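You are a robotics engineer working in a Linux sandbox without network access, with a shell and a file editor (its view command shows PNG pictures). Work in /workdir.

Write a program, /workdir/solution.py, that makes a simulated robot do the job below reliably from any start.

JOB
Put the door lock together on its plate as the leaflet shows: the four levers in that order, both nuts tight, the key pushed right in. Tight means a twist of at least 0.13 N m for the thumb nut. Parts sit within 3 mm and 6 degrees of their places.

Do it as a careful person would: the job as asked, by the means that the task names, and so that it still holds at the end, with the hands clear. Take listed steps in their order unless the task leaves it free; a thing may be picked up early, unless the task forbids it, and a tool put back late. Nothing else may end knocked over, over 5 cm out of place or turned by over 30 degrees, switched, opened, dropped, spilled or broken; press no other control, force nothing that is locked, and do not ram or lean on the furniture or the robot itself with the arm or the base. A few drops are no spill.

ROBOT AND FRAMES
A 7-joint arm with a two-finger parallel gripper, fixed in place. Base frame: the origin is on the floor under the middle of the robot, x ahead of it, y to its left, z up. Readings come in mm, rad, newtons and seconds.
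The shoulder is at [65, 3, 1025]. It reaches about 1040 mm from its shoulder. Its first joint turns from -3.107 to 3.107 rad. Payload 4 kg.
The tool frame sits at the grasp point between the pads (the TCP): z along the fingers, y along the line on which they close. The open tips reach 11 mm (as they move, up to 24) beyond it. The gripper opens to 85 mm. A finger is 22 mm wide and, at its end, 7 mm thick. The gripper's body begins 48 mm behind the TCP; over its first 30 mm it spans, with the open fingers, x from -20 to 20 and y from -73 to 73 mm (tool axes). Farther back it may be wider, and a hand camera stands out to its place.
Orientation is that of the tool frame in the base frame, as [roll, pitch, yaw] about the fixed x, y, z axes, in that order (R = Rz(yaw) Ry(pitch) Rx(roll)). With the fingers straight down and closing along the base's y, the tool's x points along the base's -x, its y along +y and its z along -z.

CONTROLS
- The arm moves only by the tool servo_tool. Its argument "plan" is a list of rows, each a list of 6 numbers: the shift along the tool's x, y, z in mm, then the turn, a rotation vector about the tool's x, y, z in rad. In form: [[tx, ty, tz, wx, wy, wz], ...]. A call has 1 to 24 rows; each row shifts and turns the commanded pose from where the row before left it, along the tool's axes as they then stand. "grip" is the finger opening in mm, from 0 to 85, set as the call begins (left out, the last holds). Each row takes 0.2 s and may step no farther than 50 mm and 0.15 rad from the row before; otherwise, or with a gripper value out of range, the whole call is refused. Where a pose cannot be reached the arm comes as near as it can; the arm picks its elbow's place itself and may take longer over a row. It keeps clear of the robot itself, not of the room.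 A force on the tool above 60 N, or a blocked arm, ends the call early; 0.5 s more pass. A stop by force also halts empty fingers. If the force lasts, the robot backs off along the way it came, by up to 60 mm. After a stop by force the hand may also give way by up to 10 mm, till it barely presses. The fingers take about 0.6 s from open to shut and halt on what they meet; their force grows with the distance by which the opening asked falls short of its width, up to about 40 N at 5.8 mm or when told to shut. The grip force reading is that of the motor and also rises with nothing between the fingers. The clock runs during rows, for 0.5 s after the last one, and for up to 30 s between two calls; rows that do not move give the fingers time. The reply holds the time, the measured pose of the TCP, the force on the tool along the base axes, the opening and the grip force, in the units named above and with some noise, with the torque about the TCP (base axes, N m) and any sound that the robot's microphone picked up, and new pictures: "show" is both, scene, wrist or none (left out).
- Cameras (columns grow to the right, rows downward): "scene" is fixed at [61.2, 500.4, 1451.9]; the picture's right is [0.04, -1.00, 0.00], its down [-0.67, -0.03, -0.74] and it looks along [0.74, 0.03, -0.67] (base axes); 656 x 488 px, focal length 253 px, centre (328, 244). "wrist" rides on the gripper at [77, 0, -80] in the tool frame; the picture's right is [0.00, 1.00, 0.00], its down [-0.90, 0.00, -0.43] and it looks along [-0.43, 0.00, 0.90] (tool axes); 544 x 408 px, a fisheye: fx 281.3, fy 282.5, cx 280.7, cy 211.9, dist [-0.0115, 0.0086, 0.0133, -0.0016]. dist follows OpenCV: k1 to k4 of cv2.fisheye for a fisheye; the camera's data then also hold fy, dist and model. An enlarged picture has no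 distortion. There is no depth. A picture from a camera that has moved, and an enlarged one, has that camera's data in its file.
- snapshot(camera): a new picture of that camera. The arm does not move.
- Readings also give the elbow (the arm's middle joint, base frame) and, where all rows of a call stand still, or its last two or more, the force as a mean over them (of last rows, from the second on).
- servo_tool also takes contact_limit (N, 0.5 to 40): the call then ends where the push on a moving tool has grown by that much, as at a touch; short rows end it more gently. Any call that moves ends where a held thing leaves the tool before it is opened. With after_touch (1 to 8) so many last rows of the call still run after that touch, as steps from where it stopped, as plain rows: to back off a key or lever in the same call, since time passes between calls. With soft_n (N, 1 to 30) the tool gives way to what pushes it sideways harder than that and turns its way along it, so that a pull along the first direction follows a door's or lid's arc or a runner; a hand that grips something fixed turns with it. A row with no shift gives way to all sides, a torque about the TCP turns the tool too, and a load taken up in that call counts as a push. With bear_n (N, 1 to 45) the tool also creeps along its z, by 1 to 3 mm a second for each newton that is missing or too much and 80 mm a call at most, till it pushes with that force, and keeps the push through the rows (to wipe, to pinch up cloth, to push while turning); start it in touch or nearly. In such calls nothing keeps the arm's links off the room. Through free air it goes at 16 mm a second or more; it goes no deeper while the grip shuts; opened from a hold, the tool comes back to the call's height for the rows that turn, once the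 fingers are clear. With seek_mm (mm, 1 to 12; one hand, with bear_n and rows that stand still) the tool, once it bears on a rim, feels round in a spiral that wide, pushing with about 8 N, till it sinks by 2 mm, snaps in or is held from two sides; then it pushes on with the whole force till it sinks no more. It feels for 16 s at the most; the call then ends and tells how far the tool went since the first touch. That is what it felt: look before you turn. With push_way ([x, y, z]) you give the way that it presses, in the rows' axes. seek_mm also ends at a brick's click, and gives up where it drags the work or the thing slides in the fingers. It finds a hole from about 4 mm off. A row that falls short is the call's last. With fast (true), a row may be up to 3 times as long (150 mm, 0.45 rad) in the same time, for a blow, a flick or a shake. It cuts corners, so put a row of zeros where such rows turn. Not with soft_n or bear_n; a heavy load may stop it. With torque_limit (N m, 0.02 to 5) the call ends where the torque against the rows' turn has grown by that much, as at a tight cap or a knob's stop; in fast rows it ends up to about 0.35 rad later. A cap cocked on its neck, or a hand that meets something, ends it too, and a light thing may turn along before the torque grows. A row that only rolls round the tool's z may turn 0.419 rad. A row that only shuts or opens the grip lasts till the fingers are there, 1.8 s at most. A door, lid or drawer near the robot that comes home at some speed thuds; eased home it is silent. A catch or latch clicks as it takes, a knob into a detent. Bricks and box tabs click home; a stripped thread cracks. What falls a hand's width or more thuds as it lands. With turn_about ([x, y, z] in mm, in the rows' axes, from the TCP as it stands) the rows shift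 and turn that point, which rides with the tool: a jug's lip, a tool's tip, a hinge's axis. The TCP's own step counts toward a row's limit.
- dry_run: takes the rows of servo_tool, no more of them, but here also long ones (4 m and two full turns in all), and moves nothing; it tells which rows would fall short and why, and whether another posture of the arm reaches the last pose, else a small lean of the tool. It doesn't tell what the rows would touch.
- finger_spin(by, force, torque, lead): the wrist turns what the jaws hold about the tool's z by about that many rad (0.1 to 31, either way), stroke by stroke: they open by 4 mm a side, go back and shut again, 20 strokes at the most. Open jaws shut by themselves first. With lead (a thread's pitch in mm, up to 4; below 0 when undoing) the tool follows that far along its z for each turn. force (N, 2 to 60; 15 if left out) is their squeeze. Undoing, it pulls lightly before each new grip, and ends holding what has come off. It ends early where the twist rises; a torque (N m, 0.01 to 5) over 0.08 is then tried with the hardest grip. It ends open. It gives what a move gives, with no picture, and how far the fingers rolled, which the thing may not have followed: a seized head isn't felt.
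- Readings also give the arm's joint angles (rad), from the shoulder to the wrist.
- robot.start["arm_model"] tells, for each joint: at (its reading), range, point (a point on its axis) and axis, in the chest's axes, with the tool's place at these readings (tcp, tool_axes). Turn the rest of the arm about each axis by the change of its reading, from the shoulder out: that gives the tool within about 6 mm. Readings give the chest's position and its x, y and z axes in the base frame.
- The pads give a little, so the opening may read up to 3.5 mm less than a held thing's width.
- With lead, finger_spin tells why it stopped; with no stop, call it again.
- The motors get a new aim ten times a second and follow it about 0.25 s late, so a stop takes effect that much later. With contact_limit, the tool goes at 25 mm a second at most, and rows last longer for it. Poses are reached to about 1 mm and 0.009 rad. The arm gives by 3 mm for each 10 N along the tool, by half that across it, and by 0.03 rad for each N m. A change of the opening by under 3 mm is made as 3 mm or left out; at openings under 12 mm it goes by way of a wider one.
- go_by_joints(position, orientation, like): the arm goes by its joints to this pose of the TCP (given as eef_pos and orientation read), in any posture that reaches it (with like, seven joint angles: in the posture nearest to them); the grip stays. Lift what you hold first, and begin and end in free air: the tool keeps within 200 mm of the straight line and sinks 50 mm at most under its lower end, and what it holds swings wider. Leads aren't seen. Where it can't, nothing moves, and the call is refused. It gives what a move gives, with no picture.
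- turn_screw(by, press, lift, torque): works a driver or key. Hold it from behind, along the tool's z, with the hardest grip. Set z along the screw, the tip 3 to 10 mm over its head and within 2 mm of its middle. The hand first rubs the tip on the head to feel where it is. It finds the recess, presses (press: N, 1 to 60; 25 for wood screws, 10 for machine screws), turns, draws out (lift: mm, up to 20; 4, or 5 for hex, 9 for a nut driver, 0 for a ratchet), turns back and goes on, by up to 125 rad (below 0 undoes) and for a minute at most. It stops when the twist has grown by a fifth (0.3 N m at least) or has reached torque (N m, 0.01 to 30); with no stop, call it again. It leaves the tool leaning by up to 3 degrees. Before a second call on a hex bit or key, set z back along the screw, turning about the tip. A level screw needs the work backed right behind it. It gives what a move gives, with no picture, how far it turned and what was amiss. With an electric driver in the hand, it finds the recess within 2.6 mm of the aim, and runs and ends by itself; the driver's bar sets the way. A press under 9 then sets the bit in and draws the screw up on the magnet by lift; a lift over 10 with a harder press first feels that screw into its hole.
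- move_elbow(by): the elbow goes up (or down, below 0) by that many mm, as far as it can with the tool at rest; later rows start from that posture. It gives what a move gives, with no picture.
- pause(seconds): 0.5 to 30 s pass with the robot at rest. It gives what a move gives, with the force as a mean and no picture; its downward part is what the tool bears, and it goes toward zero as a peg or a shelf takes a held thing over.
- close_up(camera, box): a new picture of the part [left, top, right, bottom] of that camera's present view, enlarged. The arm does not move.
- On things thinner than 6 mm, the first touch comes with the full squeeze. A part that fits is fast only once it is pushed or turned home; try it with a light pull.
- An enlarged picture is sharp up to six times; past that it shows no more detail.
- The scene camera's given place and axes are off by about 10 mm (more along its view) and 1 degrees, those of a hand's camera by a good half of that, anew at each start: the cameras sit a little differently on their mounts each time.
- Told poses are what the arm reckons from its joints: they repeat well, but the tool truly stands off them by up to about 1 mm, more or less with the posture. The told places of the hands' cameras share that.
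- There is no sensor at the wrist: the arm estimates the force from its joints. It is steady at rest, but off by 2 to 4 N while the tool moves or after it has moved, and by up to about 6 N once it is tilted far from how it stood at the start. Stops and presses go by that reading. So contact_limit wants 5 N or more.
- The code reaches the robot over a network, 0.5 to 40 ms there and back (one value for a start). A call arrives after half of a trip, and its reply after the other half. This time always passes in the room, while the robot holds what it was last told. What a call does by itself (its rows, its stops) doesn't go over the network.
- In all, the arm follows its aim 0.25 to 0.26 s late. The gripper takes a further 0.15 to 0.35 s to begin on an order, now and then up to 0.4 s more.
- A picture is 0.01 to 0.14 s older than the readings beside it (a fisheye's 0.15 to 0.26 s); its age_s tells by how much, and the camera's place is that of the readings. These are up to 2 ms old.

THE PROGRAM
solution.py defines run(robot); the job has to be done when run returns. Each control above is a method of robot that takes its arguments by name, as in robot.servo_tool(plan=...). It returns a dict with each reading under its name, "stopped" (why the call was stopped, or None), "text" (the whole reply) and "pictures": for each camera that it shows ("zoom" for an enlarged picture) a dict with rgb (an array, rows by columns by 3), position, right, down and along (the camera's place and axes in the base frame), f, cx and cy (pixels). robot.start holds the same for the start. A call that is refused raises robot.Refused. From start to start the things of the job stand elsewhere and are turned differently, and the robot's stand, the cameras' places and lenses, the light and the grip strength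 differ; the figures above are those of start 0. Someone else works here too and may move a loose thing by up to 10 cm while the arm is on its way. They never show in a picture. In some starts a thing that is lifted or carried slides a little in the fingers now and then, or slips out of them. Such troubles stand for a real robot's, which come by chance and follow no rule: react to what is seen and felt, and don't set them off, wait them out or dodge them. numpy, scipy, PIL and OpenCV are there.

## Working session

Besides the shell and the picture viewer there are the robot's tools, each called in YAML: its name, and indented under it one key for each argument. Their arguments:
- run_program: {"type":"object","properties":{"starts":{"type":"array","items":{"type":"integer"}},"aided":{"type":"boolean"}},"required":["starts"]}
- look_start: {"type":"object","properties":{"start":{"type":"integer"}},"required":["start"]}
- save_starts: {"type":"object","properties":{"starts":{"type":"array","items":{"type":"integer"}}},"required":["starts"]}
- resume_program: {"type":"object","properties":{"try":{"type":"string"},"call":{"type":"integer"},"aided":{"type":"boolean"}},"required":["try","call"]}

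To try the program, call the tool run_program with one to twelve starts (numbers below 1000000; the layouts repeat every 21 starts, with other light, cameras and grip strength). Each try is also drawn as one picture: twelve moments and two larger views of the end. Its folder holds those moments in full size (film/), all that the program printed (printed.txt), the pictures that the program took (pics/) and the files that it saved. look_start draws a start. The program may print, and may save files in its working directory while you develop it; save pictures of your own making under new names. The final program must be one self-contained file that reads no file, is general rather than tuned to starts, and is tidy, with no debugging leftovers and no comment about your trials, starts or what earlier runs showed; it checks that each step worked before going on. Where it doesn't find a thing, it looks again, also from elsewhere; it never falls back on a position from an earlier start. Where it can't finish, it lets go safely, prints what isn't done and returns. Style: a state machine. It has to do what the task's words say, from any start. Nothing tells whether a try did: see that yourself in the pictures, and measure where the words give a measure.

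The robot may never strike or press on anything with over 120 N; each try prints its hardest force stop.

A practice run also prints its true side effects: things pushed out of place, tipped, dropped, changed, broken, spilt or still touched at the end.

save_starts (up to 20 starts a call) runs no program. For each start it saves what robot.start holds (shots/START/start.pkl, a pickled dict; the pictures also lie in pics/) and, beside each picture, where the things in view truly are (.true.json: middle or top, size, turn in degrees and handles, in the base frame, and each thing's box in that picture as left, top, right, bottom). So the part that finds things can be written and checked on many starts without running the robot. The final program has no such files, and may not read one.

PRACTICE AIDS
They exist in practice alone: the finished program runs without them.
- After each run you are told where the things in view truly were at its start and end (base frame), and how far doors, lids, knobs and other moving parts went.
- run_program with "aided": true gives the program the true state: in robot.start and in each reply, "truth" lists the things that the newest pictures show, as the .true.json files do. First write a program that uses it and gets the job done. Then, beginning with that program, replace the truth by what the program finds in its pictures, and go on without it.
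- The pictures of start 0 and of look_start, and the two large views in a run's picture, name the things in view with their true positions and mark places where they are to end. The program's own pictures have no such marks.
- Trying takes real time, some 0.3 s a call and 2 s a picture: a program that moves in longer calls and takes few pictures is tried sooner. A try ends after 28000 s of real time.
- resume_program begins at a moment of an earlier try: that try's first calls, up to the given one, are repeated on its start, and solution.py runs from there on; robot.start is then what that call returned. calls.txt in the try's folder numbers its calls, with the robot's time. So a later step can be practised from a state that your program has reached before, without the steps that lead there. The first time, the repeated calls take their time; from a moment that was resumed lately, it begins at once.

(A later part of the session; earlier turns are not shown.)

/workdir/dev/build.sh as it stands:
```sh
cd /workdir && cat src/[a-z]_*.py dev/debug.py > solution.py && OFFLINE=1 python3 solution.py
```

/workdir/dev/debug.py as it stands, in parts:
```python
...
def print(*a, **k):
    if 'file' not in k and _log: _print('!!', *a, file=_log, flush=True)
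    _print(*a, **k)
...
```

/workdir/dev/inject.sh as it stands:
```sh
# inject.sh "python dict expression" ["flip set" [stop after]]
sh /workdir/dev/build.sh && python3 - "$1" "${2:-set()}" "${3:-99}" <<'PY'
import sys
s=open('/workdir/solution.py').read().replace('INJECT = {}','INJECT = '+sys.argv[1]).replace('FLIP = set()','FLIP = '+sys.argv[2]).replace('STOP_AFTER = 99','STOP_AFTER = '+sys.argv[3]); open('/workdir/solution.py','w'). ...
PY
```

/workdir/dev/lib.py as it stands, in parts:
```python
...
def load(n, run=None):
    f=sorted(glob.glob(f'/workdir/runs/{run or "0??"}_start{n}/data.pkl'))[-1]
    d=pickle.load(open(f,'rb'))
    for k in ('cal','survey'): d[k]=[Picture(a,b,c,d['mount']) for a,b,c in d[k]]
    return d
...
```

```bash
cd /workdir && cat src/e_arm.py src/f_bench.py
```

```text
# ------------------------------------------------------------------------------------------- the arm

STILL = [0.0] * 6
CAMERA_PLACE = (77.0, 0.0, -80.5)


class Trouble(Exception):
    """A step did not go as planned."""


def camera_of(data):
    pose = shift(*data['position'])
    pose[:3, :3] = Rotation.from_matrix(np.c_[data['right'], data['down'], data['along']]).as_matrix()
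    return pose


class Arm:
    """Moves the tool, takes pictures, and knows which poses the arm reaches with its elbow up."""

    def __init__(self, robot):
        self.robot, self.lens, self.offset = robot, robot.start['pictures']['wrist'], np.zeros(3)
        self.note(robot.start)
        self.told_mount = self.mount = inverse(self.pose) @ camera_of(self.lens)
        self.told_mount[:3, 3] = CAMERA_PLACE
        model = robot.start['arm_model']
        points = np.array(model['point']) + robot.start['chest position']
        self.shoulder = np.r_[points[0, :2], points[1, 2]]
        self.upper, self.fore = np.linalg.norm(points[3] - points[1]), np.linalg.norm(points[5] - points[3])
        self.hand = np.linalg.norm(np.array(model['tcp']) + robot.start['chest position'] - points[5])
        self.limits = np.array(model['range'])

    def rest(self):
        """The arm lags behind its aim and pictures behind the readings, so it has to have stood still for a moment."""
        if not self.rested:
            self.note(self.robot.pause(seconds=1.0))
            self.rested = True

    def note(self, reply):
        self.reply, self.rested = reply, False
        self.pose = shift(*(reply['eef_pos'] + self.offset))
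        self.pose[:3, :3] = Rotation.from_euler('xyz', reply['orientation']).as_matrix()
        self.opening = float(np.clip(reply['grip_width'], 0, 85))
        return reply

    def joints_for(self, pose, spare=0.1):
        """Joint angles with the elbow up, or None where they don't leave this much to spare."""
        wrist = pose[:3, 3] - self.hand * pose[:3, 2] - self.shoulder
        distance = np.linalg.norm(wrist)
        bend = (distance ** 2 - self.upper ** 2 - self.fore ** 2) / (2 * self.upper * self.fore)
        if not np.cos(self.limits[3, 1] - 0.05 - spare) < bend < np.cos(0.28 + spare):
            return None
        elbow, base = np.arccos(bend), np.arctan2(wrist[1], wrist[0])
        lean = np.arccos(wrist[2] / distance) - np.arctan2(self.fore * np.sin(elbow), self.upper + self.fore * bend)
        rest = (turn('y', -np.degrees(lean + elbow)) @ turn('z', -np.degrees(base)) @ pose @ turn('z', 180))[:3, :3]
        joints = np.array([base, lean, 0, elbow, -np.arctan2(rest[1, 2], rest[0, 2]), np.arccos(np.clip(rest[2, 2], -1, 1)),
                           -np.arctan2(rest[2, 1], -rest[2, 0])])
        within = (np.abs(joints) < self.limits[:, 1] - spare)[[0, 1, 5]].all()
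        return joints if within and joints[5] * np.cos(joints[4]) > -0.15 - (0.1 - spare) else None

    def at_ease(self, pose):
        """Whether the arm reaches the pose with its wrist well bent."""
        joints = self.joints_for(pose)
        return joints is not None and joints[5] * np.cos(joints[4]) > 0.15

    def contorted(self):
        joints = self.reply['joint angles']
        return abs(joints[2]) > 1.1 or self.at_ease(self.pose) and (joints[5] < 0 or abs(joints[4]) > 2.2)

    def bearing(self, point):
        return np.degrees(np.arctan2(*(point - self.shoulder)[1::-1]))

    def turn_to(self, goal):
        """By how many degrees the tool has to swivel to get to this pose, the way round that its last joint allows."""
        joints = self.reply['joint angles']
        sides = [self.bearing(pose[:3, 3] - self.hand * pose[:3, 2]) for pose in (self.pose, goal)]
        wound = sides[0] + np.degrees(joints[6] + joints[4] * np.cos(joints[5]))
        return sides[1] + wrap(swivel(goal) - sides[1]) - wound - wrap(swivel(self.pose) - wound)

    def follow(self, poses, **options):
        """Runs through the poses and comes to rest; says whether something stopped the arm."""
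        rows = [untwist(inverse(a) @ b).tolist() for a, b in zip([self.pose] + poses, poses)]
        rows += [] if 'contact_limit' in options else [STILL] * 6
        for first in range(0, len(rows), 24):
            if self.note(self.robot.servo_tool(plan=rows[first:first + 24], **options))['stopped']:
                return True
        self.rested = 'contact_limit' not in options
        return False

    def move(self, goal, step=20.0, **options):
        self.rest()
        return self.follow(line(self.pose, goal, step), **options)

    def settle(self, goal):
        """Takes out what is left between the tool and its goal."""
        for _ in range(4):
            self.rest()
            error = untwist(inverse(self.pose) @ goal)
            if np.linalg.norm(error / (0.35, 0.35, 0.6, 0.007, 0.007, 0.007)) < 1:
                return
            if self.move(goal):
                raise Trouble('the arm was stopped')

    def grip(self, opening):
        self.note(self.robot.servo_tool(plan=[STILL] * 6, grip=float(opening)))
        self.rested = True

    def lookout(self, bearing):
        """A pose in free air from which the camera looks out at this bearing."""
        return shift(*self.shoulder) @ turn('z', bearing) @ shift(340, 0, 20) @ turn('y', -40) @ DOWN

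    def unwind(self):
        """Goes by the joints into the usual posture, at a lookout close by."""
        for side, height in itertools.product((0, 25, -25), (0, 50)):
            goal = raised(self.lookout(self.bearing(self.pose[:3, 3]) + side), height)
            angles = Rotation.from_matrix(goal[:3, :3]).as_euler('xyz')
            with contextlib.suppress(self.robot.Refused):
                self.note(self.robot.go_by_joints(position=goal[:3, 3].tolist(), orientation=angles.tolist(),
                                                  like=self.joints_for(goal, 0.0).tolist()))
                return

    def raise_elbow(self):
        if abs(self.reply['joint angles'][2]) > 0.3:
            self.note(self.robot.move_elbow(by=120))

    def picture(self, data):
        """Takes in a picture, and brings the tool's told place into line with the camera's."""
        tool = camera_of(data) @ inverse(self.told_mount)
        error = (tool - self.pose)[:3, 3]
        self.offset, self.pose = self.offset + error, shift(*error) @ self.pose
        return Picture(data, tool, self.opening, self.mount)

    def snapshot(self):
        self.rest()
        return self.picture(self.robot.snapshot(camera='wrist')['pictures']['wrist'])

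    def close_up(self, points):
        """An enlarged picture of the room that these points span."""
        self.rest()
        lens = Picture(self.lens, self.pose, self.opening, self.mount)
        pixels = np.clip(lens.project(points), 0, lens.size)
        half = min(max(np.ptp(pixels, axis=0).max() / 2 + 4, lens.size[0] / 12), 165)
        middle = (pixels.min(0) + pixels.max(0)) / 2
        box = np.r_[np.clip(middle - half, 0, lens.size - 40), np.clip(middle + half, 40, lens.size)]
        return self.picture(self.robot.close_up(camera='wrist', box=[int(side) for side in box])['pictures']['zoom'])


# ----------------------------------------------------------------------- moving and looking at the bench

SIGHTS = ((0.3, 0.05), (-0.3, 0.5), (-0.3, 0.05), (0.3, 0.5), (0.0, 0.75), (0.6, 0.3), (-0.6, 0.3), (0.0, -0.3))
GOOD_FIT = 0.55
AT_REST, ANYHOW = (3, 3, 3, 12, 8, 4), (4, 4, 10, 12, 10, 6)


class Bench:
    """What is known of the bench, and how to move over it and look at it."""

    def __init__(self, arm):
        self.arm = arm
        self.lock, self.level, self.fixed, self.wood = None, None, Boxes(), np.zeros(3)
        self.loose, self.built, self.mirages, self.carried = [], [], [], None

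    def settle_on(self, lock):
        self.lock, self.level, self.fixed = lock, lock[2, 3] + BENCH, (furniture() + PLATE.boxes).at(lock)

    def obstacles(self, without=None):
        return sum((thing.boxes for thing in self.loose + self.built if thing is not without), self.fixed)

    def blockers(self, without=None):
        return self.obstacles(without).grown(-1.5)

    def body(self):
        """All that moves with the tool, in the tool's frame."""
        return fingers(self.arm.opening) + WRIST + (self.carried.boxes if self.carried else Boxes())

    def clearance(self, pose, body, obstacles, spare=0.1):
        return -np.inf if self.arm.joints_for(pose, spare) is None else body.at(pose).gap(obstacles)

    def route(self, goal, step, margin=8.0):
        """The poses along the shortest of a few ways that keep clear of everything, also of parts that were moved."""
        arm, start, body, obstacles = self.arm, self.arm.pose, self.body(), self.obstacles()
        ends = [(pose, body.at(pose).gap(obstacles) - 0.5) for pose in (start, goal)]
        strays = Boxes.of((*BENCH_TOP[0], *BENCH_TOP[1], BENCH, BENCH + 22)).at(self.lock)
        way_round = arm.turn_to(goal)

        def clear(poses, obstacles, growth):
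            return all(self.clearance(pose, body, obstacles, 0.0)
                       >= min([margin] + [least + growth * np.linalg.norm(pose[:3, 3] - end[:3, 3]) for end, least in ends])
                       for pose in poses[::-1])

        def exits(end):
            home = unit((arm.shoulder - end[:3, 3]) * (1, 1, 0))
            poses = [end] + [raised(end, height) for height in (20, 40, 65, 95, 130)]
            poses += [end @ shift(z=-back) for back in (30, 60, 100, 150)]
            poses += [shift(*(home * back)) @ raised(end, height) for back, height in ((60, 30), (100, 80), (150, 150))]
            return [pose for pose in poses if clear(line(end, pose, 12), obstacles, 0)]

        ways = [[start, a, b, goal] for a, b in itertools.product(exits(start), exits(goal))]
        ways.sort(key=lambda way: np.linalg.norm(np.diff([pose[:3, 3] for pose in way], axis=0), axis=1).sum())
        for _, a, b, _ in ways:
            if clear(line(a, b, 12, way_round), obstacles + strays, 0.3):
                return line(start, a, step) * (a is not start) + line(a, b, step, way_round) + line(b, goal, step) * (b is not goal)
        raise Trouble('there is no free way')

    def travel(self, goal):
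        arm, step = self.arm, 18 if self.carried else 30
        arm.raise_elbow()
        arm.rest()
        if arm.contorted():
            note('UNWIND', arm.reply['joint angles'])
            arm.follow(self.route(shift(*(arm.lookout(arm.bearing(arm.pose[:3, 3])) - arm.pose)[:3, 3]) @ arm.pose, step))
            arm.unwind()
            arm.rest()
        for _ in range(2):
            if arm.follow(self.route(goal, step)):
                raise Trouble('the arm was stopped on its way')
            if np.linalg.norm(arm.pose[:3, 3] - goal[:3, 3]) < 4:
                return
        raise Trouble('the arm fell short')

    def viewpoint(self, target, sight, distance, yaws=None):
        """A tool pose from which the camera sees the target along this sight, which is given in the lock's frame."""
        arm, body, obstacles = self.arm, self.body(), self.obstacles()
        sight = self.lock[:3, :3] @ unit(np.r_[sight, -1.0])
        present = heading(arm.pose) - heading(self.lock)
        yaws = yaws or sorted(range(0, 360, 30), key=lambda yaw: abs(wrap(yaw - present)))
        for share, yaw in itertools.product((0, 0.5, 1, 1.5), yaws):
            pose = (twist(share * untwist(swing(-UP, sight))) @ turn('z', heading(self.lock)) @ turn('x', 12 * share ** 2)
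                    @ turn('z', yaw) @ DOWN)
            pose[:3, 3] = target - distance * sight - pose[:3, :3] @ arm.mount[:3, 3]
            x, y, z = sight @ pose[:3, :3]
            if -0.1 < -x / z < 0.5 and abs(y / z) < 0.5 and arm.at_ease(pose) and self.clearance(pose, body, obstacles) > 15:
                return pose
        return None

    def overlook(self):
        picture = self.arm.snapshot()
        view = BenchView(picture, self.lock)
        self.wood = view.wood
        return picture, view

    def scan(self):
        """Looks round from where the arm stands and brings the list of loose parts up to date."""
        picture, view = self.overlook()
        candidates = [(kind, score, pose) for kind in KINDS if self.wanted(kind)
                      for score, pose in view.candidates(kind, 0.25, 8 if kind.is_round else 3)]
        for thing in list(self.loose):
            shows = any(kind is thing.kind and np.linalg.norm((pose[:3, 3] - thing.middle)[:2]) < 14 for kind, _, pose in candidates)
            if not shows and self.in_plain_view(picture, thing) and self.look_at(thing)[0] < GOOD_FIT:
                self.loose.remove(thing)
        for kind, _, pose in sorted(candidates, key=lambda item: (item[0].is_round, -item[1])):
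            spot = Boxes.of((-2, 2, -2, 2, -12, 12)).at(pose)
            known = [thing for thing in self.loose + self.built if thing.share > 0.75]
            if (angle_between(pose[:3, 3] - view.eye, -UP) < 36 and self.missing(kind, 0.75)
                    and all(spot.gap(thing.boxes) > 2 for thing in known)):
                self.examine(kind, kind.guesses(np.r_[pose[:2, 3], self.level + (5 if kind in LEVERS else 1)], heading(pose)))

    def search(self, kind, last):
        """Looks from where the arm stands for a part that may lie anyhow: where its colour shows, and where it was last."""
        view = self.overlook()[1]
        for spot in [pose[:3, 3] for _, pose in view.candidates(kind, 0.15, 8)] + [last]:
            if self.missing(kind, 0.8) and angle_between(spot - view.eye, -UP) < 36:
                self.examine(kind, kind.tumbles(self.ground(view.eye, spot)), fallen=True)

    def ground(self, eye, point):
        """The place on the bench, or on what stands there, of a part that shows toward this point."""
        obstacles, patch = self.obstacles(), np.mgrid[-8:9:8, -8:9:8, 20:21].reshape(3, -1).T
        for height in self.level + np.arange(70, 0, -3):
            place = eye + (point - eye) * (height - eye[2]) / (point[2] - eye[2])
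            floor = max(np.median(obstacles.floors(place + patch)), self.level)
            if height < floor + 10:
                return np.r_[place[:2], floor]

    def in_plain_view(self, picture, thing):
        corners = thing.boxes.grown(2).corners()
        corners = corners[corners[:, 2] > thing.middle[2]]
        return (picture.shows(corners, self.blockers(thing)).all()
                and angle_between(thing.middle - picture.camera[:3, 3], -UP) < 32)

    def look_at(self, thing):
        """How well, and in which pose, a part shows close to where it is thought to be."""
        picture = self.arm.close_up(thing.boxes.grown(10).corners())
        share, pose = locate(thing.kind, [picture], [thing.pose], 4, self.blockers(thing), (1.5, 1.5, 0.2, 0.3, 0.3, 1))
        note('last look', share, untwist(inverse(thing.pose) @ pose))
        keep('last', thing.kind, [picture], pose)
        return share, pose

    def wanted(self, kind):
        """How many parts of this kind should lie about."""
        return sum(step.kind is kind for step in STEPS[len(self.built) + bool(self.carried):])

    def things(self, kind):
        return [thing for thing in self.loose if thing.kind is kind]

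    def missing(self, kind, least=0.0):
        return sum(thing.share > least for thing in self.things(kind)) < self.wanted(kind)

    def coloured(self, kind, pictures, pose, blockers):
        """Whether the colour within the outline is the kind's rather than another's."""
        tints = [picture.tint_of(kind.shape, pose, blockers) - self.wood for picture in pictures]
        return any(kind.mismatch(seen) < 1 + min(other.mismatch(seen) for other in KINDS) for seen in tints)

    def examine(self, kind, guesses, fallen=False):
        """Takes a close look at a place and notes the part if it is there."""
        picture = self.arm.close_up(carry(np.array(guesses), kind.shape.boxes.grown(18).corners()).reshape(-1, 3))
        radius, prior = (np.clip(0.35 * kind.size.max(), 14, 30), ANYHOW) if fallen else (14, AT_REST)
        share, pose = locate(kind, [picture], guesses, radius, self.blockers(), prior)
        ray, sunk = carry(pose, kind.middle) - picture.camera[:3, 3], self.level - carry(pose, kind.corners)[:, 2].min()
        thing = Thing(kind, shift(*(ray * max(sunk, 0) / ray[2])) @ pose, share, fallen)
        note('examine', kind.name, len(guesses), share, self.show(pose), self.coloured(kind, [picture], pose, self.blockers()), truth(kind, pose))
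        keep('examine', kind, [picture], pose)
        if share < GOOD_FIT or fallen and (share < 0.62 or not self.coloured(kind, [picture], pose, self.blockers())):
            return
        alike = [other for other in self.loose + self.built + self.mirages if not fallen or kind.mismatch(other.kind.tint) < 2]
        rivals = [other for other in alike if thing.boxes.grown(-1.2).gap(other.boxes.grown(-1.2)) < 0
                  or other.kind is kind and np.linalg.norm(other.middle - thing.middle) < 10]
        if all(other.share < share for other in rivals):
            self.loose = [other for other in self.loose if other not in rivals] + [thing]
            if len(self.things(kind)) > self.wanted(kind):
                self.loose.remove(min(self.things(kind), key=lambda other: other.share))

    def show(self, pose):
        local = inverse(self.lock) @ pose
        return np.r_[local[:3, 3], Rotation.from_matrix(local[:3, :3]).as_euler('xyz', degrees=True)].round(1)

    def views_of(self, thing, count, margin):
        """Enlarged pictures of a part from different sides."""
        pictures, used, outline = [], [], carry(thing.pose, thing.kind.shape.points)
        for sight in SIGHTS:
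            if len(used) == count or any(np.hypot(*np.subtract(sight, other)) < 0.44 for other in used):
                continue
            pose = self.viewpoint(thing.middle, sight, 200)
            if pose is not None and self.blockers(thing).hide((pose @ self.arm.mount)[:3, 3], outline).mean() < 0.6:
                self.travel(pose)
                pictures.append(self.arm.close_up(thing.boxes.grown(margin).corners()))
                used.append(sight)
        return pictures

    def measure(self, thing, guesses):
        """Finds a loose part's exact pose; says whether it is there, and forgets it if it is not."""
        kind, blockers = thing.kind, self.blockers(thing)
        count, margin, radius, prior = (3, 18, 16, ANYHOW) if thing.fallen else (2, 12, 12, AT_REST)
        if thing.fallen:
            guesses = [shift(*(thing.middle - carry(pose, kind.middle))) @ pose for pose in kind.tumbles(thing.middle, thing.pose)]
        pictures = self.views_of(thing, count, margin)
        share, pose = locate(kind, pictures, [thing.pose] + guesses, radius, blockers, prior) if pictures else (0, thing.pose)
        if thing.fallen and share > GOOD_FIT:
            share, pose = locate(kind, pictures, [pose, pose @ kind.twin], 2, blockers, prior)
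        note('measure', kind.name, share, self.show(pose), len(pictures), self.coloured(kind, pictures, pose, blockers), truth(kind, pose))
        keep('measure', kind, pictures, pose)
        if share > GOOD_FIT and self.coloured(kind, pictures, pose, blockers):
            thing.pose, thing.share = self.grounded(kind, pose), share + 0.3
            return True
        self.loose.remove(thing)
        self.mirages += [Thing(kind, thing.pose, min(thing.share + 0.05, 0.85))] * thing.fallen
        return False

    def confirm(self, kind, pose):
        """The part, noted as a loose one, if it is about in this pose; a key may have turned in its hole."""
        thing = Thing(kind, pose)
        self.loose.append(thing)
        spins = [pose @ turn('z', angle) for angle in range(-75, 76, 15) if kind is KEY]
        return thing if self.measure(thing, spins) else None

    def in_keyhole(self, pose):
        tip = (inverse(self.lock @ shift(*BUSH)) @ pose)[:3, 3]
        return np.hypot(*tip[:2]) < 6 and tip[2] < 12 and angle_between(pose[:3, 2], UP) < 12

    def grounded(self, kind, pose):
        """The pose made exact where the part lies flat on the bench, and settled where it looks the same both ways round."""
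        middle = carry(pose, kind.middle)
        if kind is SLEEVE and pose[:3, 2] @ (UP + 0.4 * unit(self.arm.shoulder - middle)) < 0:
            pose = pose @ shift(*2 * kind.middle) @ FLIPPED
        if kind is KEY and angle_between(pose[:3, 2], UP) < 12 and abs(wrap(heading(pose) - heading(self.lock))) > 90:
            pose = pose @ turn('z', 180)
        pose = kind.squared(pose, np.cross(UP, pose[:3, 2]))
        for rest, _ in kind.rests if kind is not KEY else ():
            up = pose[:3, :3] @ rest[2, :3]
            flat = kind.laid(swing(up, UP) @ pose, np.r_[middle[:2], self.level])
            if angle_between(up, UP) < (6 if kind.is_round else 2.5) and abs(carry(flat, kind.middle)[2] - middle[2]) < 1.3:
                return flat
        return pose
```

```bash
cd /workdir && cp -r src /tmp/src_046 && sh dev/inject.sh "{s.name: 1 for s in STEPS}" && echo ok
```

```text
ok
```

run_program:
  starts: [18,14,3]
  aided: true

```text
start 18: the program ran to its end; ended at 460 s after 307 calls; force stops 0; side effects: none; picture: runs/047_start18/film.png
truly, at the start (base frame, mm): lock bolt middle [215.0, 377.0, 746.0], turned 114.0 degrees; brass lever middle [342.0, 512.0, 749.0], turned -45.0 degrees; blued lever middle [256.0, 426.0, 749.0], turned -45.0 degrees; copper lever middle [405.0, 570.0, 748.0], turned -50.0 degrees; black lever middle [298.0, 465.0, 749.0], turned -51.0 degrees; spacer sleeve middle [496.0, 249.0, 751.0], turned -99.0 degrees; spacer sleeve middle [500.0, 177.0, 751.0], turned 96.0 degrees; lock cover middle [688.0, 216.0, 752.0], turned 52.0 degrees; door key middle [592.0, 133.0, 775.0], turned -45.0 degrees; thumb nut middle [437.0, 206.0, 748.0], turned 23.0 degrees; thumb nut middle [504.0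, 108.0, 748.0], turned 124.0 degrees; green drawer middle [698.0, 73.0, 784.0], turned -45.0 degrees; blue drawer middle [797.0, -26.0, 784.0], turned -45.0 degrees; teal drawer middle [776.0, 151.0, 784.0], turned -45.0 degrees
truly, at the end (base frame, mm): lock bolt middle [485.0, 381.0, 769.0], turned -45.0 degrees; brass lever middle [365.0, 393.0, 741.0], turned -55.0 degrees; blued lever middle [256.0, 426.0, 749.0], turned -45.0 degrees; copper lever middle [405.0, 570.0, 748.0], turned -50.0 degrees; black lever middle [298.0, 465.0, 749.0], turned -51.0 degrees; spacer sleeve middle [496.0, 249.0, 751.0], turned -99.0 degrees; spacer sleeve middle [500.0, 177.0, 751.0], turned 96.0 degrees; lock cover middle [688.0, 216.0, 752.0], turned 52.0 degrees; door key middle [592.0, 133.0, 775.0], turned -45.0 degrees; thumb nut middle [437.0, 206.0, 748.0], turned 23.0 degrees; thumb nut middle [504.0, 108.0, 748.0], turned 124.0 degrees; leaflet middle [599.0, 519.0, 995.0], turned -45.0 degrees
align: the arm was stopped on its way
align: the arm was stopped on its way
set_down: the arm was stopped on its way
set_down: the arm fell short
set_down: the arm fell short
set_down: the arm fell short
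set_down: the arm fell short
set_down: the arm fell short
set_down: the arm fell short
set_down: the arm fell short
set_down: the arm fell short
set_down: the arm fell short
set_down: the arm fell short
set_down: the arm fell short
set_down: the arm fell short
set_down: the arm fell short
set_down: the arm fell short
set_down: the arm fell short
Not done: brass lever, blued lever, copper lever, black lever, left sleeve, right sleeve, cover, left nut, right nut, key

start 14: the program ran to its end; ended at 1014 s after 518 calls; force stops 0; side effects: none; picture: runs/047_start14/film.png
truly, at the start (base frame, mm): lock bolt middle [427.0, 355.0, 754.0], turned -13.0 degrees; brass lever middle [420.0, 561.0, 749.0], turned -45.0 degrees; blued lever middle [340.0, 442.0, 747.0], turned -52.0 degrees; copper lever middle [498.0, 601.0, 747.0], turned -35.0 degrees; black lever middle [360.0, 554.0, 749.0], turned -50.0 degrees; spacer sleeve middle [582.0, 230.0, 751.0], turned 87.0 degrees; spacer sleeve middle [514.0, 265.0, 751.0], turned 27.0 degrees; lock cover middle [670.0, 383.0, 752.0], turned -114.0 degrees; door key middle [663.0, 203.0, 775.0], turned -45.0 degrees; thumb nut middle [625.0, 271.0, 748.0], turned -168.0 degrees; knurled nut middle [113.0, 587.0, 749.0], turned 135.0 degrees; knurled nut middle [152.0, 626.0, 749.0], turned 135.0 degrees; brass cap middle [194.0, 668.0, 746.0], turned 135.0 degrees
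truly, at the end (base frame, mm): lock bolt middle [556.0, 452.0, 769.0], turned -45.0 degrees; brass lever middle [541.0, 465.0, 768.0], turned -45.0 degrees; blued lever middle [540.0, 464.0, 771.0], turned -45.0 degrees; copper lever middle [297.0, 622.0, 741.0], turned -3.0 degrees; black lever middle [360.0, 554.0, 749.0], turned -50.0 degrees; spacer sleeve middle [582.0, 230.0, 751.0], turned 87.0 degrees; spacer sleeve middle [514.0, 265.0, 751.0], turned 27.0 degrees; lock cover middle [670.0, 383.0, 752.0], turned -114.0 degrees; door key middle [663.0, 203.0, 775.0], turned -45.0 degrees; thumb nut middle [625.0, 271.0, 748.0], turned -168.0 degrees; thumb nut middle [612.0, 134.0, 748.0], turned -24.0 degrees
align: the arm was stopped on its way
align: the arm was stopped on its way
align: the arm was stopped on its way
the copper lever seems to have moved
locate: the copper lever is no longer in its place
locate: the copper lever is no longer in its place
locate: the copper lever is not to be seen
locate: the copper lever is not to be seen
Not done: copper lever, black lever, left sleeve, right sleeve, cover, left nut, right nut, key

start 3: the program ran to its end; ended at 2632 s after 1127 calls; force stops 0; side effects: none; picture: runs/047_start3/film.png
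truly, at the start (base frame, mm): lock bolt middle [501.0, 491.0, 746.0], turned -137.0 degrees; brass lever middle [441.0, 543.0, 749.0], turned -48.0 degrees; blued lever middle [384.0, 432.0, 748.0], turned -42.0 degrees; copper lever middle [478.0, 575.0, 749.0], turned -45.0 degrees; black lever middle [405.0, 505.0, 749.0], turned -45.0 degrees; spacer sleeve middle [583.0, 538.0, 751.0], turned -170.0 degrees; lock cover middle [732.0, 315.0, 752.0], turned 14.0 degrees; door key middle [698.0, 168.0, 775.0], turned -45.0 degrees; thumb nut middle [544.0, 253.0, 748.0], turned 59.0 degrees; thumb nut middle [608.0, 266.0, 748.0], turned -93.0 degrees; leaflet middle [708.0, 553.0, 995.0], turned -45.0 degrees
truly, at the end (base frame, mm): lock bolt middle [591.0, 417.0, 769.0], turned -44.0 degrees; copper lever middle [575.0, 429.0, 774.0], turned -45.0 degrees; black lever middle [576.0, 429.0, 777.0], turned -46.0 degrees; lock cover middle [579.0, 419.0, 783.0], turned -45.0 degrees; door key middle [698.0, 168.0, 775.0], turned -45.0 degrees; thumb nut middle [544.0, 253.0, 748.0], turned 59.0 degrees; thumb nut middle [608.0, 266.0, 748.0], turned -93.0 degrees
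align: the arm was stopped on its way
align: the arm was stopped on its way
align: the arm was stopped on its way
align: the arm was stopped on its way
align: the arm was stopped on its way
pick: the black lever is not in the fingers
the sleeve seems to have moved
locate: the sleeve is no longer in its place
align: the arm was stopped on its way
locate: the sleeve is no longer in its place
locate: the sleeve is no longer in its place
align: the arm was stopped on its way
align: the arm was stopped on its way
locate: the cover cannot be reached
locate: the cover cannot be reached
locate: the cover cannot be reached
locate: the cover cannot be reached
locate: the cover cannot be reached
locate: the cover cannot be reached
locate: the cover cannot be reached
locate: the cover cannot be reached
locate: the cover cannot be reached
locate: the cover cannot be reached
locate: the cover cannot be reached
locate: the cover cannot be reached
locate: the cover cannot be reached
locate: the cover cannot be reached
Not done: cover, left nut, right nut, key
```

```bash
cd /workdir && grep -n "INJECTED\|DROP\|!!\|^==" runs/047_start18/log.txt | cut -c1-200 | head -50; awk '/== ALIGN brass/{f=1} f' runs/047_start18/log.txt | head -60 | cut -c1-220
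```

```text
1:== FIND_PLATE bolt t=0 call 0 cpu 1
2:== CALIBRATE bolt t=11 call 5 cpu 5
4:== SURVEY bolt t=48 call 22 cpu 6
35:== LOCATE bolt t=71 call 64 cpu 12
39:== PICK bolt t=89 call 72 cpu 13
44:== ALIGN bolt t=117 call 84 cpu 13
45:  INJECTED drop at [ -95.5 -139.8   17.     0.1    0.3 -172.5]
46:!! align: the arm was stopped on its way
47:== RECOVER bolt t=129 call 89 cpu 13
48:== HUNT bolt t=134 call 91 cpu 13
50:== LOCATE bolt t=136 call 94 cpu 22
54:== PICK bolt t=160 call 104 cpu 29
59:== ALIGN bolt t=193 call 117 cpu 30
62:== INSERT bolt t=202 call 122 cpu 32
65:== RELEASE bolt t=217 call 129 cpu 35
66:== CHECK bolt t=225 call 131 cpu 35
69:== LOCATE brass lever t=234 call 137 cpu 35
75:== PICK brass lever t=244 call 146 cpu 36
80:== ALIGN brass lever t=267 call 156 cpu 37
81:  INJECTED drop at [-156.2    7.8   36.3   -0.3    0.2    0.1]
82:!! align: the arm was stopped on its way
83:== RECOVER brass lever t=278 call 161 cpu 37
84:== HUNT brass lever t=283 call 163 cpu 37
86:== LOCATE brass lever t=286 call 166 cpu 40
92:== PICK brass lever t=300 call 175 cpu 45
97:== ALIGN brass lever t=323 call 184 cpu 45
98:== SET_DOWN brass lever t=323 call 184 cpu 45
102:!! set_down: the arm was stopped on its way
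103:== RECOVER brass lever t=338 call 190 cpu 45
104:== ALIGN brass lever t=340 call 192 cpu 45
105:== SET_DOWN brass lever t=340 call 192 cpu 45
108:!! set_down: the arm fell short
109:== RECOVER brass lever t=346 call 198 cpu 46
110:== SET_DOWN brass lever t=346 call 199 cpu 46
113:!! set_down: the arm fell short
114:== RECOVER brass lever t=352 call 205 cpu 46
115:== ALIGN brass lever t=353 call 206 cpu 46
116:== SET_DOWN brass lever t=353 call 206 cpu 46
119:!! set_down: the arm fell short
120:== RECOVER brass lever t=358 call 212 cpu 46
121:== ALIGN brass lever t=359 call 213 cpu 46
122:== SET_DOWN brass lever t=359 call 213 cpu 46
125:!! set_down: the arm fell short
126:== RECOVER brass lever t=365 call 219 cpu 46
127:== SET_DOWN brass lever t=366 call 220 cpu 46
130:!! set_down: the arm fell short
131:== RECOVER brass lever t=371 call 226 cpu 47
132:== ALIGN brass lever t=372 call 227 cpu 47
133:== SET_DOWN brass lever t=372 call 227 cpu 47
136:!! set_down: the arm fell short
== ALIGN brass lever t=267 call 156 cpu 37
  INJECTED drop at [-156.2    7.8   36.3   -0.3    0.2    0.1]
!! align: the arm was stopped on its way
== RECOVER brass lever t=278 call 161 cpu 37
== HUNT brass lever t=283 call 163 cpu 37
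examine brass lever 3234 0.83 [-132.4   32.9  -18.2 -164.6  -12.1  -48.2] True T:OFF d=[-0.5 -1.3 -3.1] tilt=160/160 yaw+0
== LOCATE brass lever t=286 call 166 cpu 40
measure brass lever 0.98 [-132.1   32.7  -15.4 -165.   -14.   -48.3] 3 True T:ok d=[-0.5 -1.4  0.6] tilt=159/160 yaw+0
check brass lever 135.92 -29.15 False
examine key 10 0.3 [ -56.5   27.3  -21.7   -2.1   -2.1 -179.5] True T:none
examine key 10 0.27 [ -61.1  -30.7  -21.5    3.9    2.2 -158.5] True T:none
plan 43.1 False
== PICK brass lever t=300 call 175 cpu 45
grasp [ 38.5  -1.  -21.   -0.  -30.   -0. ] 23 31
last look 1.04 [-0.43  0.19  0.06 -0.    0.    0.  ]
at grasp [ 0.03  0.14  0.25 -0.   -0.   -0.  ] [-0.4, 0.5, -0.6]
gripped 23.2 23.7 [-0.5, 0.2, -0.7]
== ALIGN brass lever t=323 call 184 cpu 45
== SET_DOWN brass lever t=323 call 184 cpu 45
held 1.06 [-0.43  0.31  0.28  0.04 -0.07  0.54] T:ok d=[-0.5 -0.7  0.1] tilt=159/160 yaw+0
spot [ -59.8  -81.3  -23.     0.     0.  -135. ] 75.0 [-76.7 -96.6  19.9 177.5 -75.   47.4] [np.float64(-2.7)]
  stopped: servo_tool stopped in row 1: the arm was blocked (arm near the robot's body); the commanded pose is now the measured one
!! set_down: the arm was stopped on its way
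== RECOVER brass lever t=338 call 190 cpu 45
== ALIGN brass lever t=340 call 192 cpu 45
== SET_DOWN brass lever t=340 call 192 cpu 45
held 1.09 [-0.12 -0.14  0.18 -0.28  0.03  0.18] T:ok d=[-0.4 -1.3 -0.4] tilt=120/121 yaw+0
spot [ -59.8  -81.3  -23.     0.     0.  -135. ] 75.0 [-76.7 -96.8  20.1 175.1 -75.   50.5] [np.float64(-2.7)]
!! set_down: the arm fell short
== RECOVER brass lever t=346 call 198 cpu 46
== SET_DOWN brass lever t=346 call 199 cpu 46
held 1.08 [-0.02 -0.01  0.05 -0.14 -0.01  0.06] T:ok d=[-0.4 -1.3 -0.5] tilt=120/121 yaw+0
spot [ -59.8  -81.3  -23.     0.     0.  -135. ] 75.0 [-76.8 -96.8  20.3 173.9 -74.9  52. ] [np.float64(-2.7)]
!! set_down: the arm fell short
== RECOVER brass lever t=352 call 205 cpu 46
== ALIGN brass lever t=353 call 206 cpu 46
== SET_DOWN brass lever t=353 call 206 cpu 46
held 1.13 [-0.   -0.03  0.02 -0.06  0.01  0.07] T:ok d=[-0.1 -1.2 -0.4] tilt=120/121 yaw+0
spot [ -59.8  -81.3  -23.     0.     0.  -135. ] 75.0 [-76.8 -96.8  20.3 173.3 -74.9  52.7] [np.float64(-2.7)]
!! set_down: the arm fell short
== RECOVER brass lever t=358 call 212 cpu 46
== ALIGN brass lever t=359 call 213 cpu 46
== SET_DOWN brass lever t=359 call 213 cpu 46
held 1.13 [ 0.   -0.   -0.01 -0.02 -0.   -0.01] T:ok d=[-0.  -1.2 -0.4] tilt=120/121 yaw+0
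spot [ -59.8  -81.3  -23.     0.     0.  -135. ] 75.0 [-76.8 -96.8  20.3 173.2 -74.9  52.9] [np.float64(-2.7)]
!! set_down: the arm fell short
== RECOVER brass lever t=365 call 219 cpu 46
== SET_DOWN brass lever t=366 call 220 cpu 46
held 1.13 [ 0.01 -0.   -0.01 -0.03  0.01 -0.  ] T:ok d=[-0.  -1.2 -0.4] tilt=120/121 yaw+0
spot [ -59.8  -81.3  -23.     0.     0.  -135. ] 75.0 [-76.8 -96.8  20.3 173.  -74.9  53.1] [np.float64(-2.7)]
!! set_down: the arm fell short
== RECOVER brass lever t=371 call 226 cpu 47
== ALIGN brass lever t=372 call 227 cpu 47
== SET_DOWN brass lever t=372 call 227 cpu 47
held 1.12 [-0.03 -0.    0.03 -0.    0.01 -0.  ] T:ok d=[-0.  -1.2 -0.4] tilt=120/121 yaw+0
spot [ -59.8  -81.3  -23.     0.     0.  -135. ] 75.0 [-76.8 -96.8  20.3 173.  -74.9  53.1] [np.float64(-2.7)]
!! set_down: the arm fell short
== RECOVER brass lever t=378 call 233 cpu 47
== ALIGN brass lever t=378 call 234 cpu 47
== SET_DOWN brass lever t=378 call 234 cpu 47
```

View /workdir/runs/047_start18/film.png

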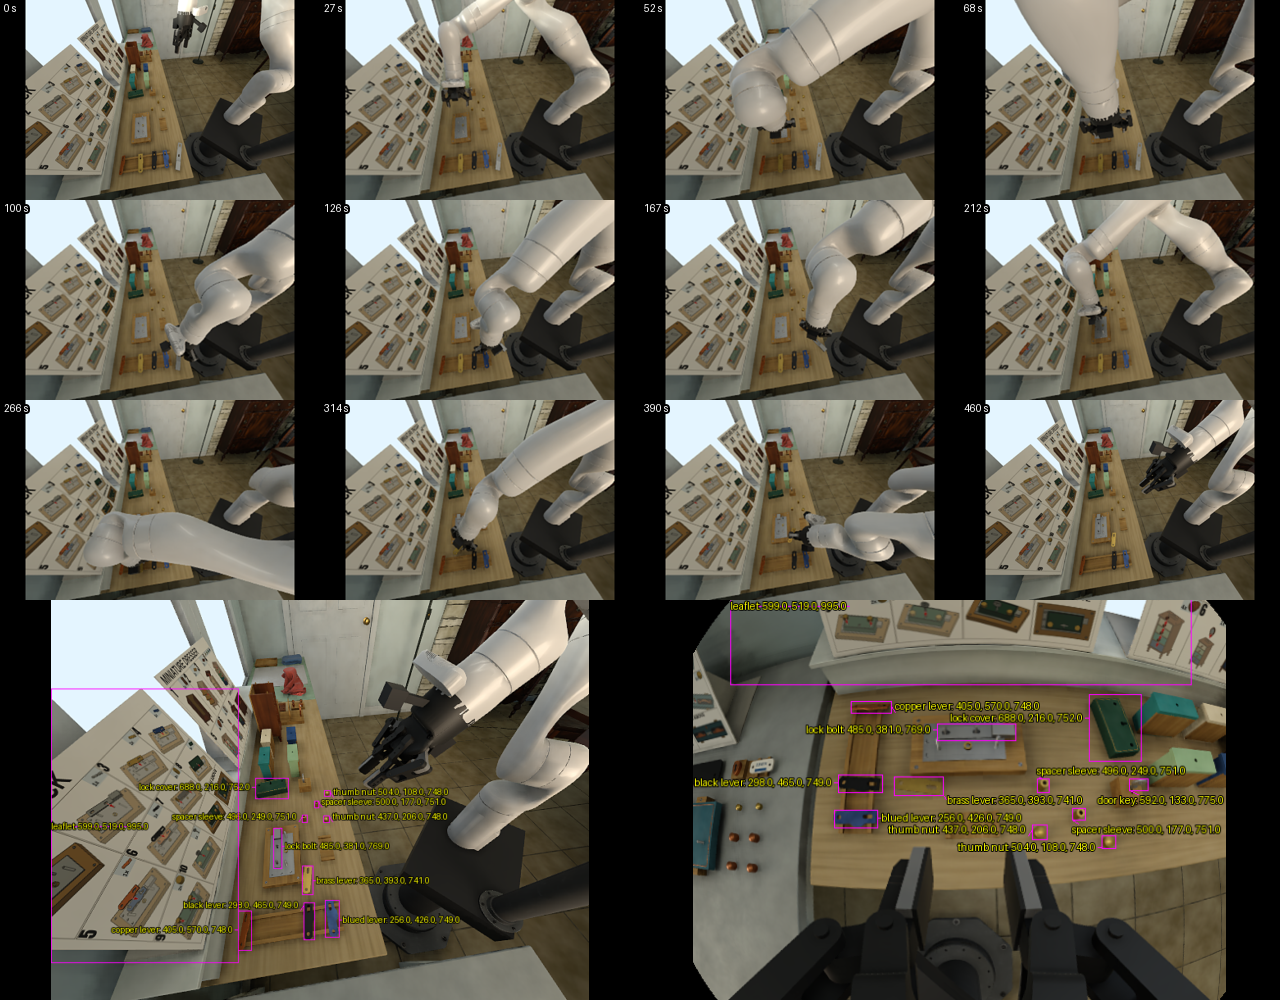

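```bash
cd /workdir && sed -n 186,200p runs/047_start18/calls.txt | cut -c1-260; python3 - <<'E'
import pickle,glob,numpy as np
np.set_printoptions(precision=2,suppress=True)
for s in sorted(glob.glob('shots/*/start.pkl'),key=lambda p:int(p.split('/')[1]))[:21]:
    d=pickle.load(open(s,'rb')); c=d['pictures']['scene']
    print(s.split('/')[1], np.array(c['position']), np.array(c['along']), np.array(d['arm_model']['point'][1])+d['chest position'])
print({k:v for k,v in d['arm_model'].items()})
for f in sorted(glob.glob('runs/047_start18/state_19*'))[:3]+sorted(glob.glob('runs/047_start18/state_22*'))[:1]:
    d=pickle.load(open(f,'rb')); p=d['pose']; print(f,p[:3,3],p[:3,2],p[:3,0],p[:3,3]-310*p[:3,2])
E
```

```text
186 325.0 s close_up
187 327.2 s move_elbow
188 328.7 s pause
189 332.2 s servo_tool
190 337.5 s servo_tool
191 339.0 s pause
192 340.0 s servo_tool
193 341.5 s pause
194 341.5 s close_up
195 342.5 s move_elbow
196 344.0 s pause
197 344.8 s servo_tool
198 345.7 s servo_tool
199 346.4 s servo_tool
200 347.9 s pause
0 [  61.2  500.4 1451.9] [ 0.74  0.03 -0.67] [  64.6    2.9 1024.6]
1 [  61.7 -490.3 1295.9] [ 0.77  0.64 -0.01] [  62.8   -4.6 1024.8]
2 [ 224.2 -485.9 1452.9] [ 0.27  0.94 -0.21] [  65.1   -1.4 1024.8]
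3 [  55.6 -489.  1447.5] [ 0.38  0.74 -0.56] [  62.6   -4.6 1024.8]
4 [  58.5  493.1 1285.6] [ 0.56 -0.46 -0.69] [  58.8   -5.2 1024.8]
5 [  51.5  638.5 1446.4] [ 0.1  -0.76 -0.64] [  55.6   -3.1 1024.7]
6 [ 219.1  498.8 1440.9] [-0.06 -0.08 -1.  ] [  65.5    0.5 1024.9]
7 [ 226.6  645.3 1449.3] [ 0.44 -0.31 -0.84] [  65.2   -1.8 1024.7]
8 [  62.   646.  1447.8] [ 0.79 -0.27 -0.55] [  65.2   -1.5 1024.8]
9 [  58.9  647.7 1444. ] [ 0.59 -0.15 -0.79] [  59.1   -5.5 1024.6]
10 [ 225.   492.8 1283.6] [ 0.33 -0.48 -0.82] [  61.7   -5.1 1024.6]
11 [ 403.2 -488.  1287.4] [ 0.22  0.79 -0.57] [  63.8   -3.8 1025. ]
12 [  56.7 -486.7 1294.1] [ 0.45  0.89 -0.13] [  64.    -3.2 1024.9]
13 [ 219.4  494.3 1442. ] [-0.04 -0.38 -0.93] [  57.1   -4.4 1024.7]
14 [  58.3 -489.8 1294.6] [ 0.55  0.68 -0.49] [  64.2   -3.2 1024.9]
15 [  59.  -638.3 1292.6] [ 0.59  0.77 -0.22] [  60.1   -5.4 1024.7]
16 [ 228.7  495.2 1290.7] [ 0.58 -0.32 -0.75] [  58.    -5.  1024.8]
17 [ 223.6  640.4 1284.9] [ 0.24 -0.64 -0.73] [  62.6   -4.4 1024.8]
18 [ 225.9  492.3 1284.4] [ 0.4  -0.51 -0.77] [  56.1   -3.6 1024.8]
19 [ 219.4 -635.8 1296.9] [-0.04  0.94 -0.34] [  63.9   -3.8 1024.7]
{'at': [0.78889, 0.25761, -0.05131, 1.46904, 0.01309, 1.41407, 2.30174], 'range': [[-3.05433, 3.05433], [-2.19911, 2.19911], [-3.05433, 3.05433], [0.03491, 2.53073], [-3.05433, 3.05433], [-2.04204, 2.04204], [-3.05433, 3.05433]], 'point': [[60.0, 0.0, -128.4], [63.8, -3.8, 0.0], [106.1, 29.7, 203.4], [139.1, 72.0, 407.0], [271.7, 229.7, 374.8], [341.4, 307.8, 358.4], [341.4, 308.1, 190.9]], 'axis': [[0.0, 0.0, 1.0], [-0.7096, 0.7046, 0.0], [-0.1795, -0.1807, -0.967], [-0.7436, 0.6685, 0.0131], [-0.659, -0.7361, 0.1548], [-0.745, 0.667, 0.0001], [-0.0009, -0.0011, 1.0]], 'slides': [False, False, False, False, False, False, False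], 'tcp': [341.5, 308.2, 48.9], 'tool_axes': [[-1.0, -0.0007, -0.0009], [-0.0007, 1.0, 0.0011], [0.0009, 0.0011, -1.0]]}
runs/047_start18/state_190_RECOVER.pkl [349.47 394.54 821.2 ] [ 0.64  0.15 -0.75] [ 0.54 -0.78  0.31] [ 150.39  348.76 1054.38]
runs/047_start18/state_192_ALIGN.pkl [349.67 394.04 826.3 ] [ 0.64  0.15 -0.75] [ 0.54 -0.78  0.31] [ 150.23  349.04 1059.33]
runs/047_start18/state_192_SET_DOWN.pkl [349.67 394.04 826.3 ] [ 0.64  0.15 -0.75] [ 0.54 -0.78  0.31] [ 150.23  349.04 1059.33]
runs/047_start18/state_220_SET_DOWN.pkl [350.05 394.04 827.28] [ 0.64  0.14 -0.75] [ 0.54 -0.78  0.31] [ 150.78  349.22 1060.49]
```

```bash
cd /workdir && awk '/== ALIGN copper/{f=1} f' runs/047_start14/log.txt | cut -c1-200 | head -70; echo; awk '/== ALIGN cover/{f=1} f' runs/047_start3/log.txt | cut -c1-200 | head -24
```

```text
== ALIGN cover t=1891 call 874 cpu 182
  INJECTED drop at [-0.  -0.3 51.  -0.2  0.2  0.1]
!! align: the arm was stopped on its way
== RECOVER cover t=1904 call 879 cpu 182
== HUNT cover t=1910 call 881 cpu 182
measure cover 0.44 [ 3.7  4.5  4.2 -7.2  0.1 -0.4] 2 True T:OFF d=[ 0.4 -1.4 -3. ] tilt=7/15 yaw+0
examine cover 4886 0.65 [ 9.4  0.5 43.2 87.   2.9 -0.7] False T:OFF d=[ -8.5 -18.   24.2] tilt=87/15 yaw-1
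examine cover 4886 0.46 [43.   7.3 40.3 89.  -1.5 -0.4] True T:OFF d=[ 20.  -37.2  20.9] tilt=88/15 yaw+0
examine cover 4886 0.5 [-32.    7.9  29.5  89.    1.2  -0.4] True T:OFF d=[-32.3  16.6  10.1] tilt=88/15 yaw+0
examine cover 4886 0.89 [  3.7   2.    7.2 -14.7  -0.6  -0.5] True T:ok d=[-0.3 -1.9 -0.4] tilt=14/15 yaw+0
== LOCATE cover t=1933 call 898 cpu 228
measure cover 0.94 [  3.5   2.2   7.5 -15.5  -0.3  -0.5] 3 True T:ok d=[-0.1 -1.5 -0.1] tilt=15/15 yaw+0
check cover 10.87 15.48 False
last look 1.05 [-0.17  0.05  0.06  0.    0.    0.  ]
!! locate: the cover cannot be reached
== RECOVER cover t=2004 call 910 cpu 239
== LOCATE cover t=2018 call 911 cpu 239
measure cover 0.95 [  3.4   2.    7.3 -15.5  -0.2  -0.5] 3 True T:ok d=[-0.3 -1.6 -0.4] tilt=15/15 yaw+0
check cover 10.67 15.22 False
last look 1.06 [-0.33  0.24  0.07  0.    0.    0.  ]
!! locate: the cover cannot be reached
== RECOVER cover t=2044 call 923 cpu 250
== LOCATE cover t=2058 call 924 cpu 250
measure cover 0.93 [  3.5   1.9   7.3 -15.5  -0.3  -0.5] 3 True T:ok d=[-0.3 -1.7 -0.3] tilt=15/15 yaw+0
```

```bash
cd /workdir && ls shots/18/pics runs/047_start18/film | head -30; python3 - <<'E'
import pickle,numpy as np,cv2
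ims=[]
for s in (18,6,13,10):
    d=pickle.load(open(f'shots/{s}/start.pkl','rb')); ims.append(cv2.resize(d['pictures']['scene']['rgb'][...,::-1],(656,488)))
cv2.imwrite('dev/t1.png',np.vstack([np.hstack(ims[:2]),np.hstack(ims[2:])]))
E
grep -n "copper" runs/047_start14/log.txt | cut -c1-200 | head -60
```

```text
runs/047_start18/film:
00_0s.png
01_27s.png
02_52s.png
03_68s.png
04_100s.png
05_126s.png
06_167s.png
07_212s.png
08_266s.png
09_314s.png
10_390s.png
11_460s.png

shots/18/pics:
000_scene.json
000_scene.png
000_scene.true.json
000_wrist.json
000_wrist.png
000_wrist.true.json
19:examine copper lever 50 1.06 [-160.6   74.8  -14.2    2.1    7.3    9.8] True T:ok d=[-0.6  1.5 -0.1] tilt=7/8 yaw+0
151:== LOCATE copper lever t=727 call 364 cpu 79
152:measure copper lever 1.09 [-160.1   74.   -13.9    1.8    8.1   10.3] 2 True T:ok d=[-0.6  0.9 -0.2] tilt=8/8 yaw+0
153:check copper lever 148.73 -33.37 False
157:== DRAG copper lever t=745 call 376 cpu 81
160:!! the copper lever seems to have moved
161:== LOCATE copper lever t=755 call 381 cpu 81
162:measure copper lever 0.09 [-94.1  66.5 -11.6  -3.4   6.7 178. ] 2 False T:OFF d=[-74.   38.6   8.9] tilt=7/0 yaw+168
163:!! locate: the copper lever is no longer in its place
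164:examine copper lever 50 1.13 [-69.8  91.7 -21.9  -0.4   0.6  10.4] True T:ok d=[-0.1  0.6  1.5] tilt=0/0 yaw+0
167:== LOCATE copper lever t=768 call 391 cpu 82
168:measure copper lever 1.08 [-69.8  92.  -23.1   0.    0.   10.1] 2 True T:ok d=[0.  0.6 0.6] tilt=0/0 yaw+0
169:check copper lever 98.55 -33.0 False
173:== DRAG copper lever t=776 call 398 cpu 85
177:== LOCATE copper lever t=816 call 408 cpu 85
178:measure copper lever 0.09 [-201.6 -179.3  -11.9   -0.2   -2.3 -180. ] 2 False T:OFF d=[ -47.4 -132.    12.8] tilt=2/0 yaw+138
179:!! locate: the copper lever is no longer in its place
180:== LOCATE copper lever t=822 call 413 cpu 85
181:!! locate: the copper lever is not to be seen
182:== SURVEY copper lever t=822 call 413 cpu 85
184:== LOCATE copper lever t=847 call 427 cpu 87
185:!! locate: the copper lever is not to be seen
186:== HUNT copper lever t=847 call 427 cpu 87
187:examine copper lever 3234 0.42 [-211.8 -179.1    4.1  -96.5   14.9   87.9] False T:OFF d=[ -17.8 -125.8   20.9] tilt=96/0 yaw+45
188:examine copper lever 3234 0.66 [-261.1 -150.1   -8.8 -104.7  -13.7  -86.3] False T:OFF d=[ -66.7 -111.3   21.4] tilt=104/0 yaw-128
189:examine copper lever 3234 0.57 [-257.9 -213.6  -11.1  -58.2  -28.1   68.2] False T:OFF d=[ -72.3 -128.    26.2] tilt=62/0 yaw+26
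190:examine copper lever 3234 0.27 [-225.6 -185.1   17.5   62.1   29.9   76.3] False T:OFF d=[ -29.4 -129.8   25. ] tilt=66/0 yaw+34
191:examine copper lever 3234 0.66 [-264.8 -154.7  -12.3  -92.1    0.3  -90. ] False T:OFF d=[ -75.  -111.4   11.7] tilt=92/0 yaw-131
192:examine copper lever 3234 1.0 [-244.2 -147.4   17.2   59.4   28.7 -106. ] False T:OFF d=[ -58.8 -109.7   25.3] tilt=63/0 yaw-147
193:examine copper lever 3234 0.27 [-253.1 -184.8   14.2   17.6   32.7   91.3] False T:OFF d=[ -51.7 -104.9   22.2] tilt=36/0 yaw+49
194:examine copper lever 3234 0.53 [-249.6 -170.4    4.6  -88.2   15.8   35.1] False T:OFF d=[ -30.1 -115.9   21.3] tilt=88/0 yaw-6
195:examine copper lever 3234 0.6 [-242.8 -195.4   17.6  -62.6   29.6  104.4] False T:OFF d=[ -57.5 -113.3   28.3] tilt=66/0 yaw+62
196:examine copper lever 3234 0.26 [-248.2 -187.9  -18.1    0.1  -29.2   69.6] False T:OFF d=[ -46.4 -118.1   18.7] tilt=29/0 yaw+27
197:examine copper lever 3234 0.0 [-247.8 -187.5  -23.     0.     0.    45. ] False T:OFF d=[ -40.4 -128.     0.7] tilt=0/0 yaw+3
198:== FINISH copper lever t=1008 call 517 cpu 119
199:!! Not done: copper lever, black lever, left sleeve, right sleeve, cover, left nut, right nut, key
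```

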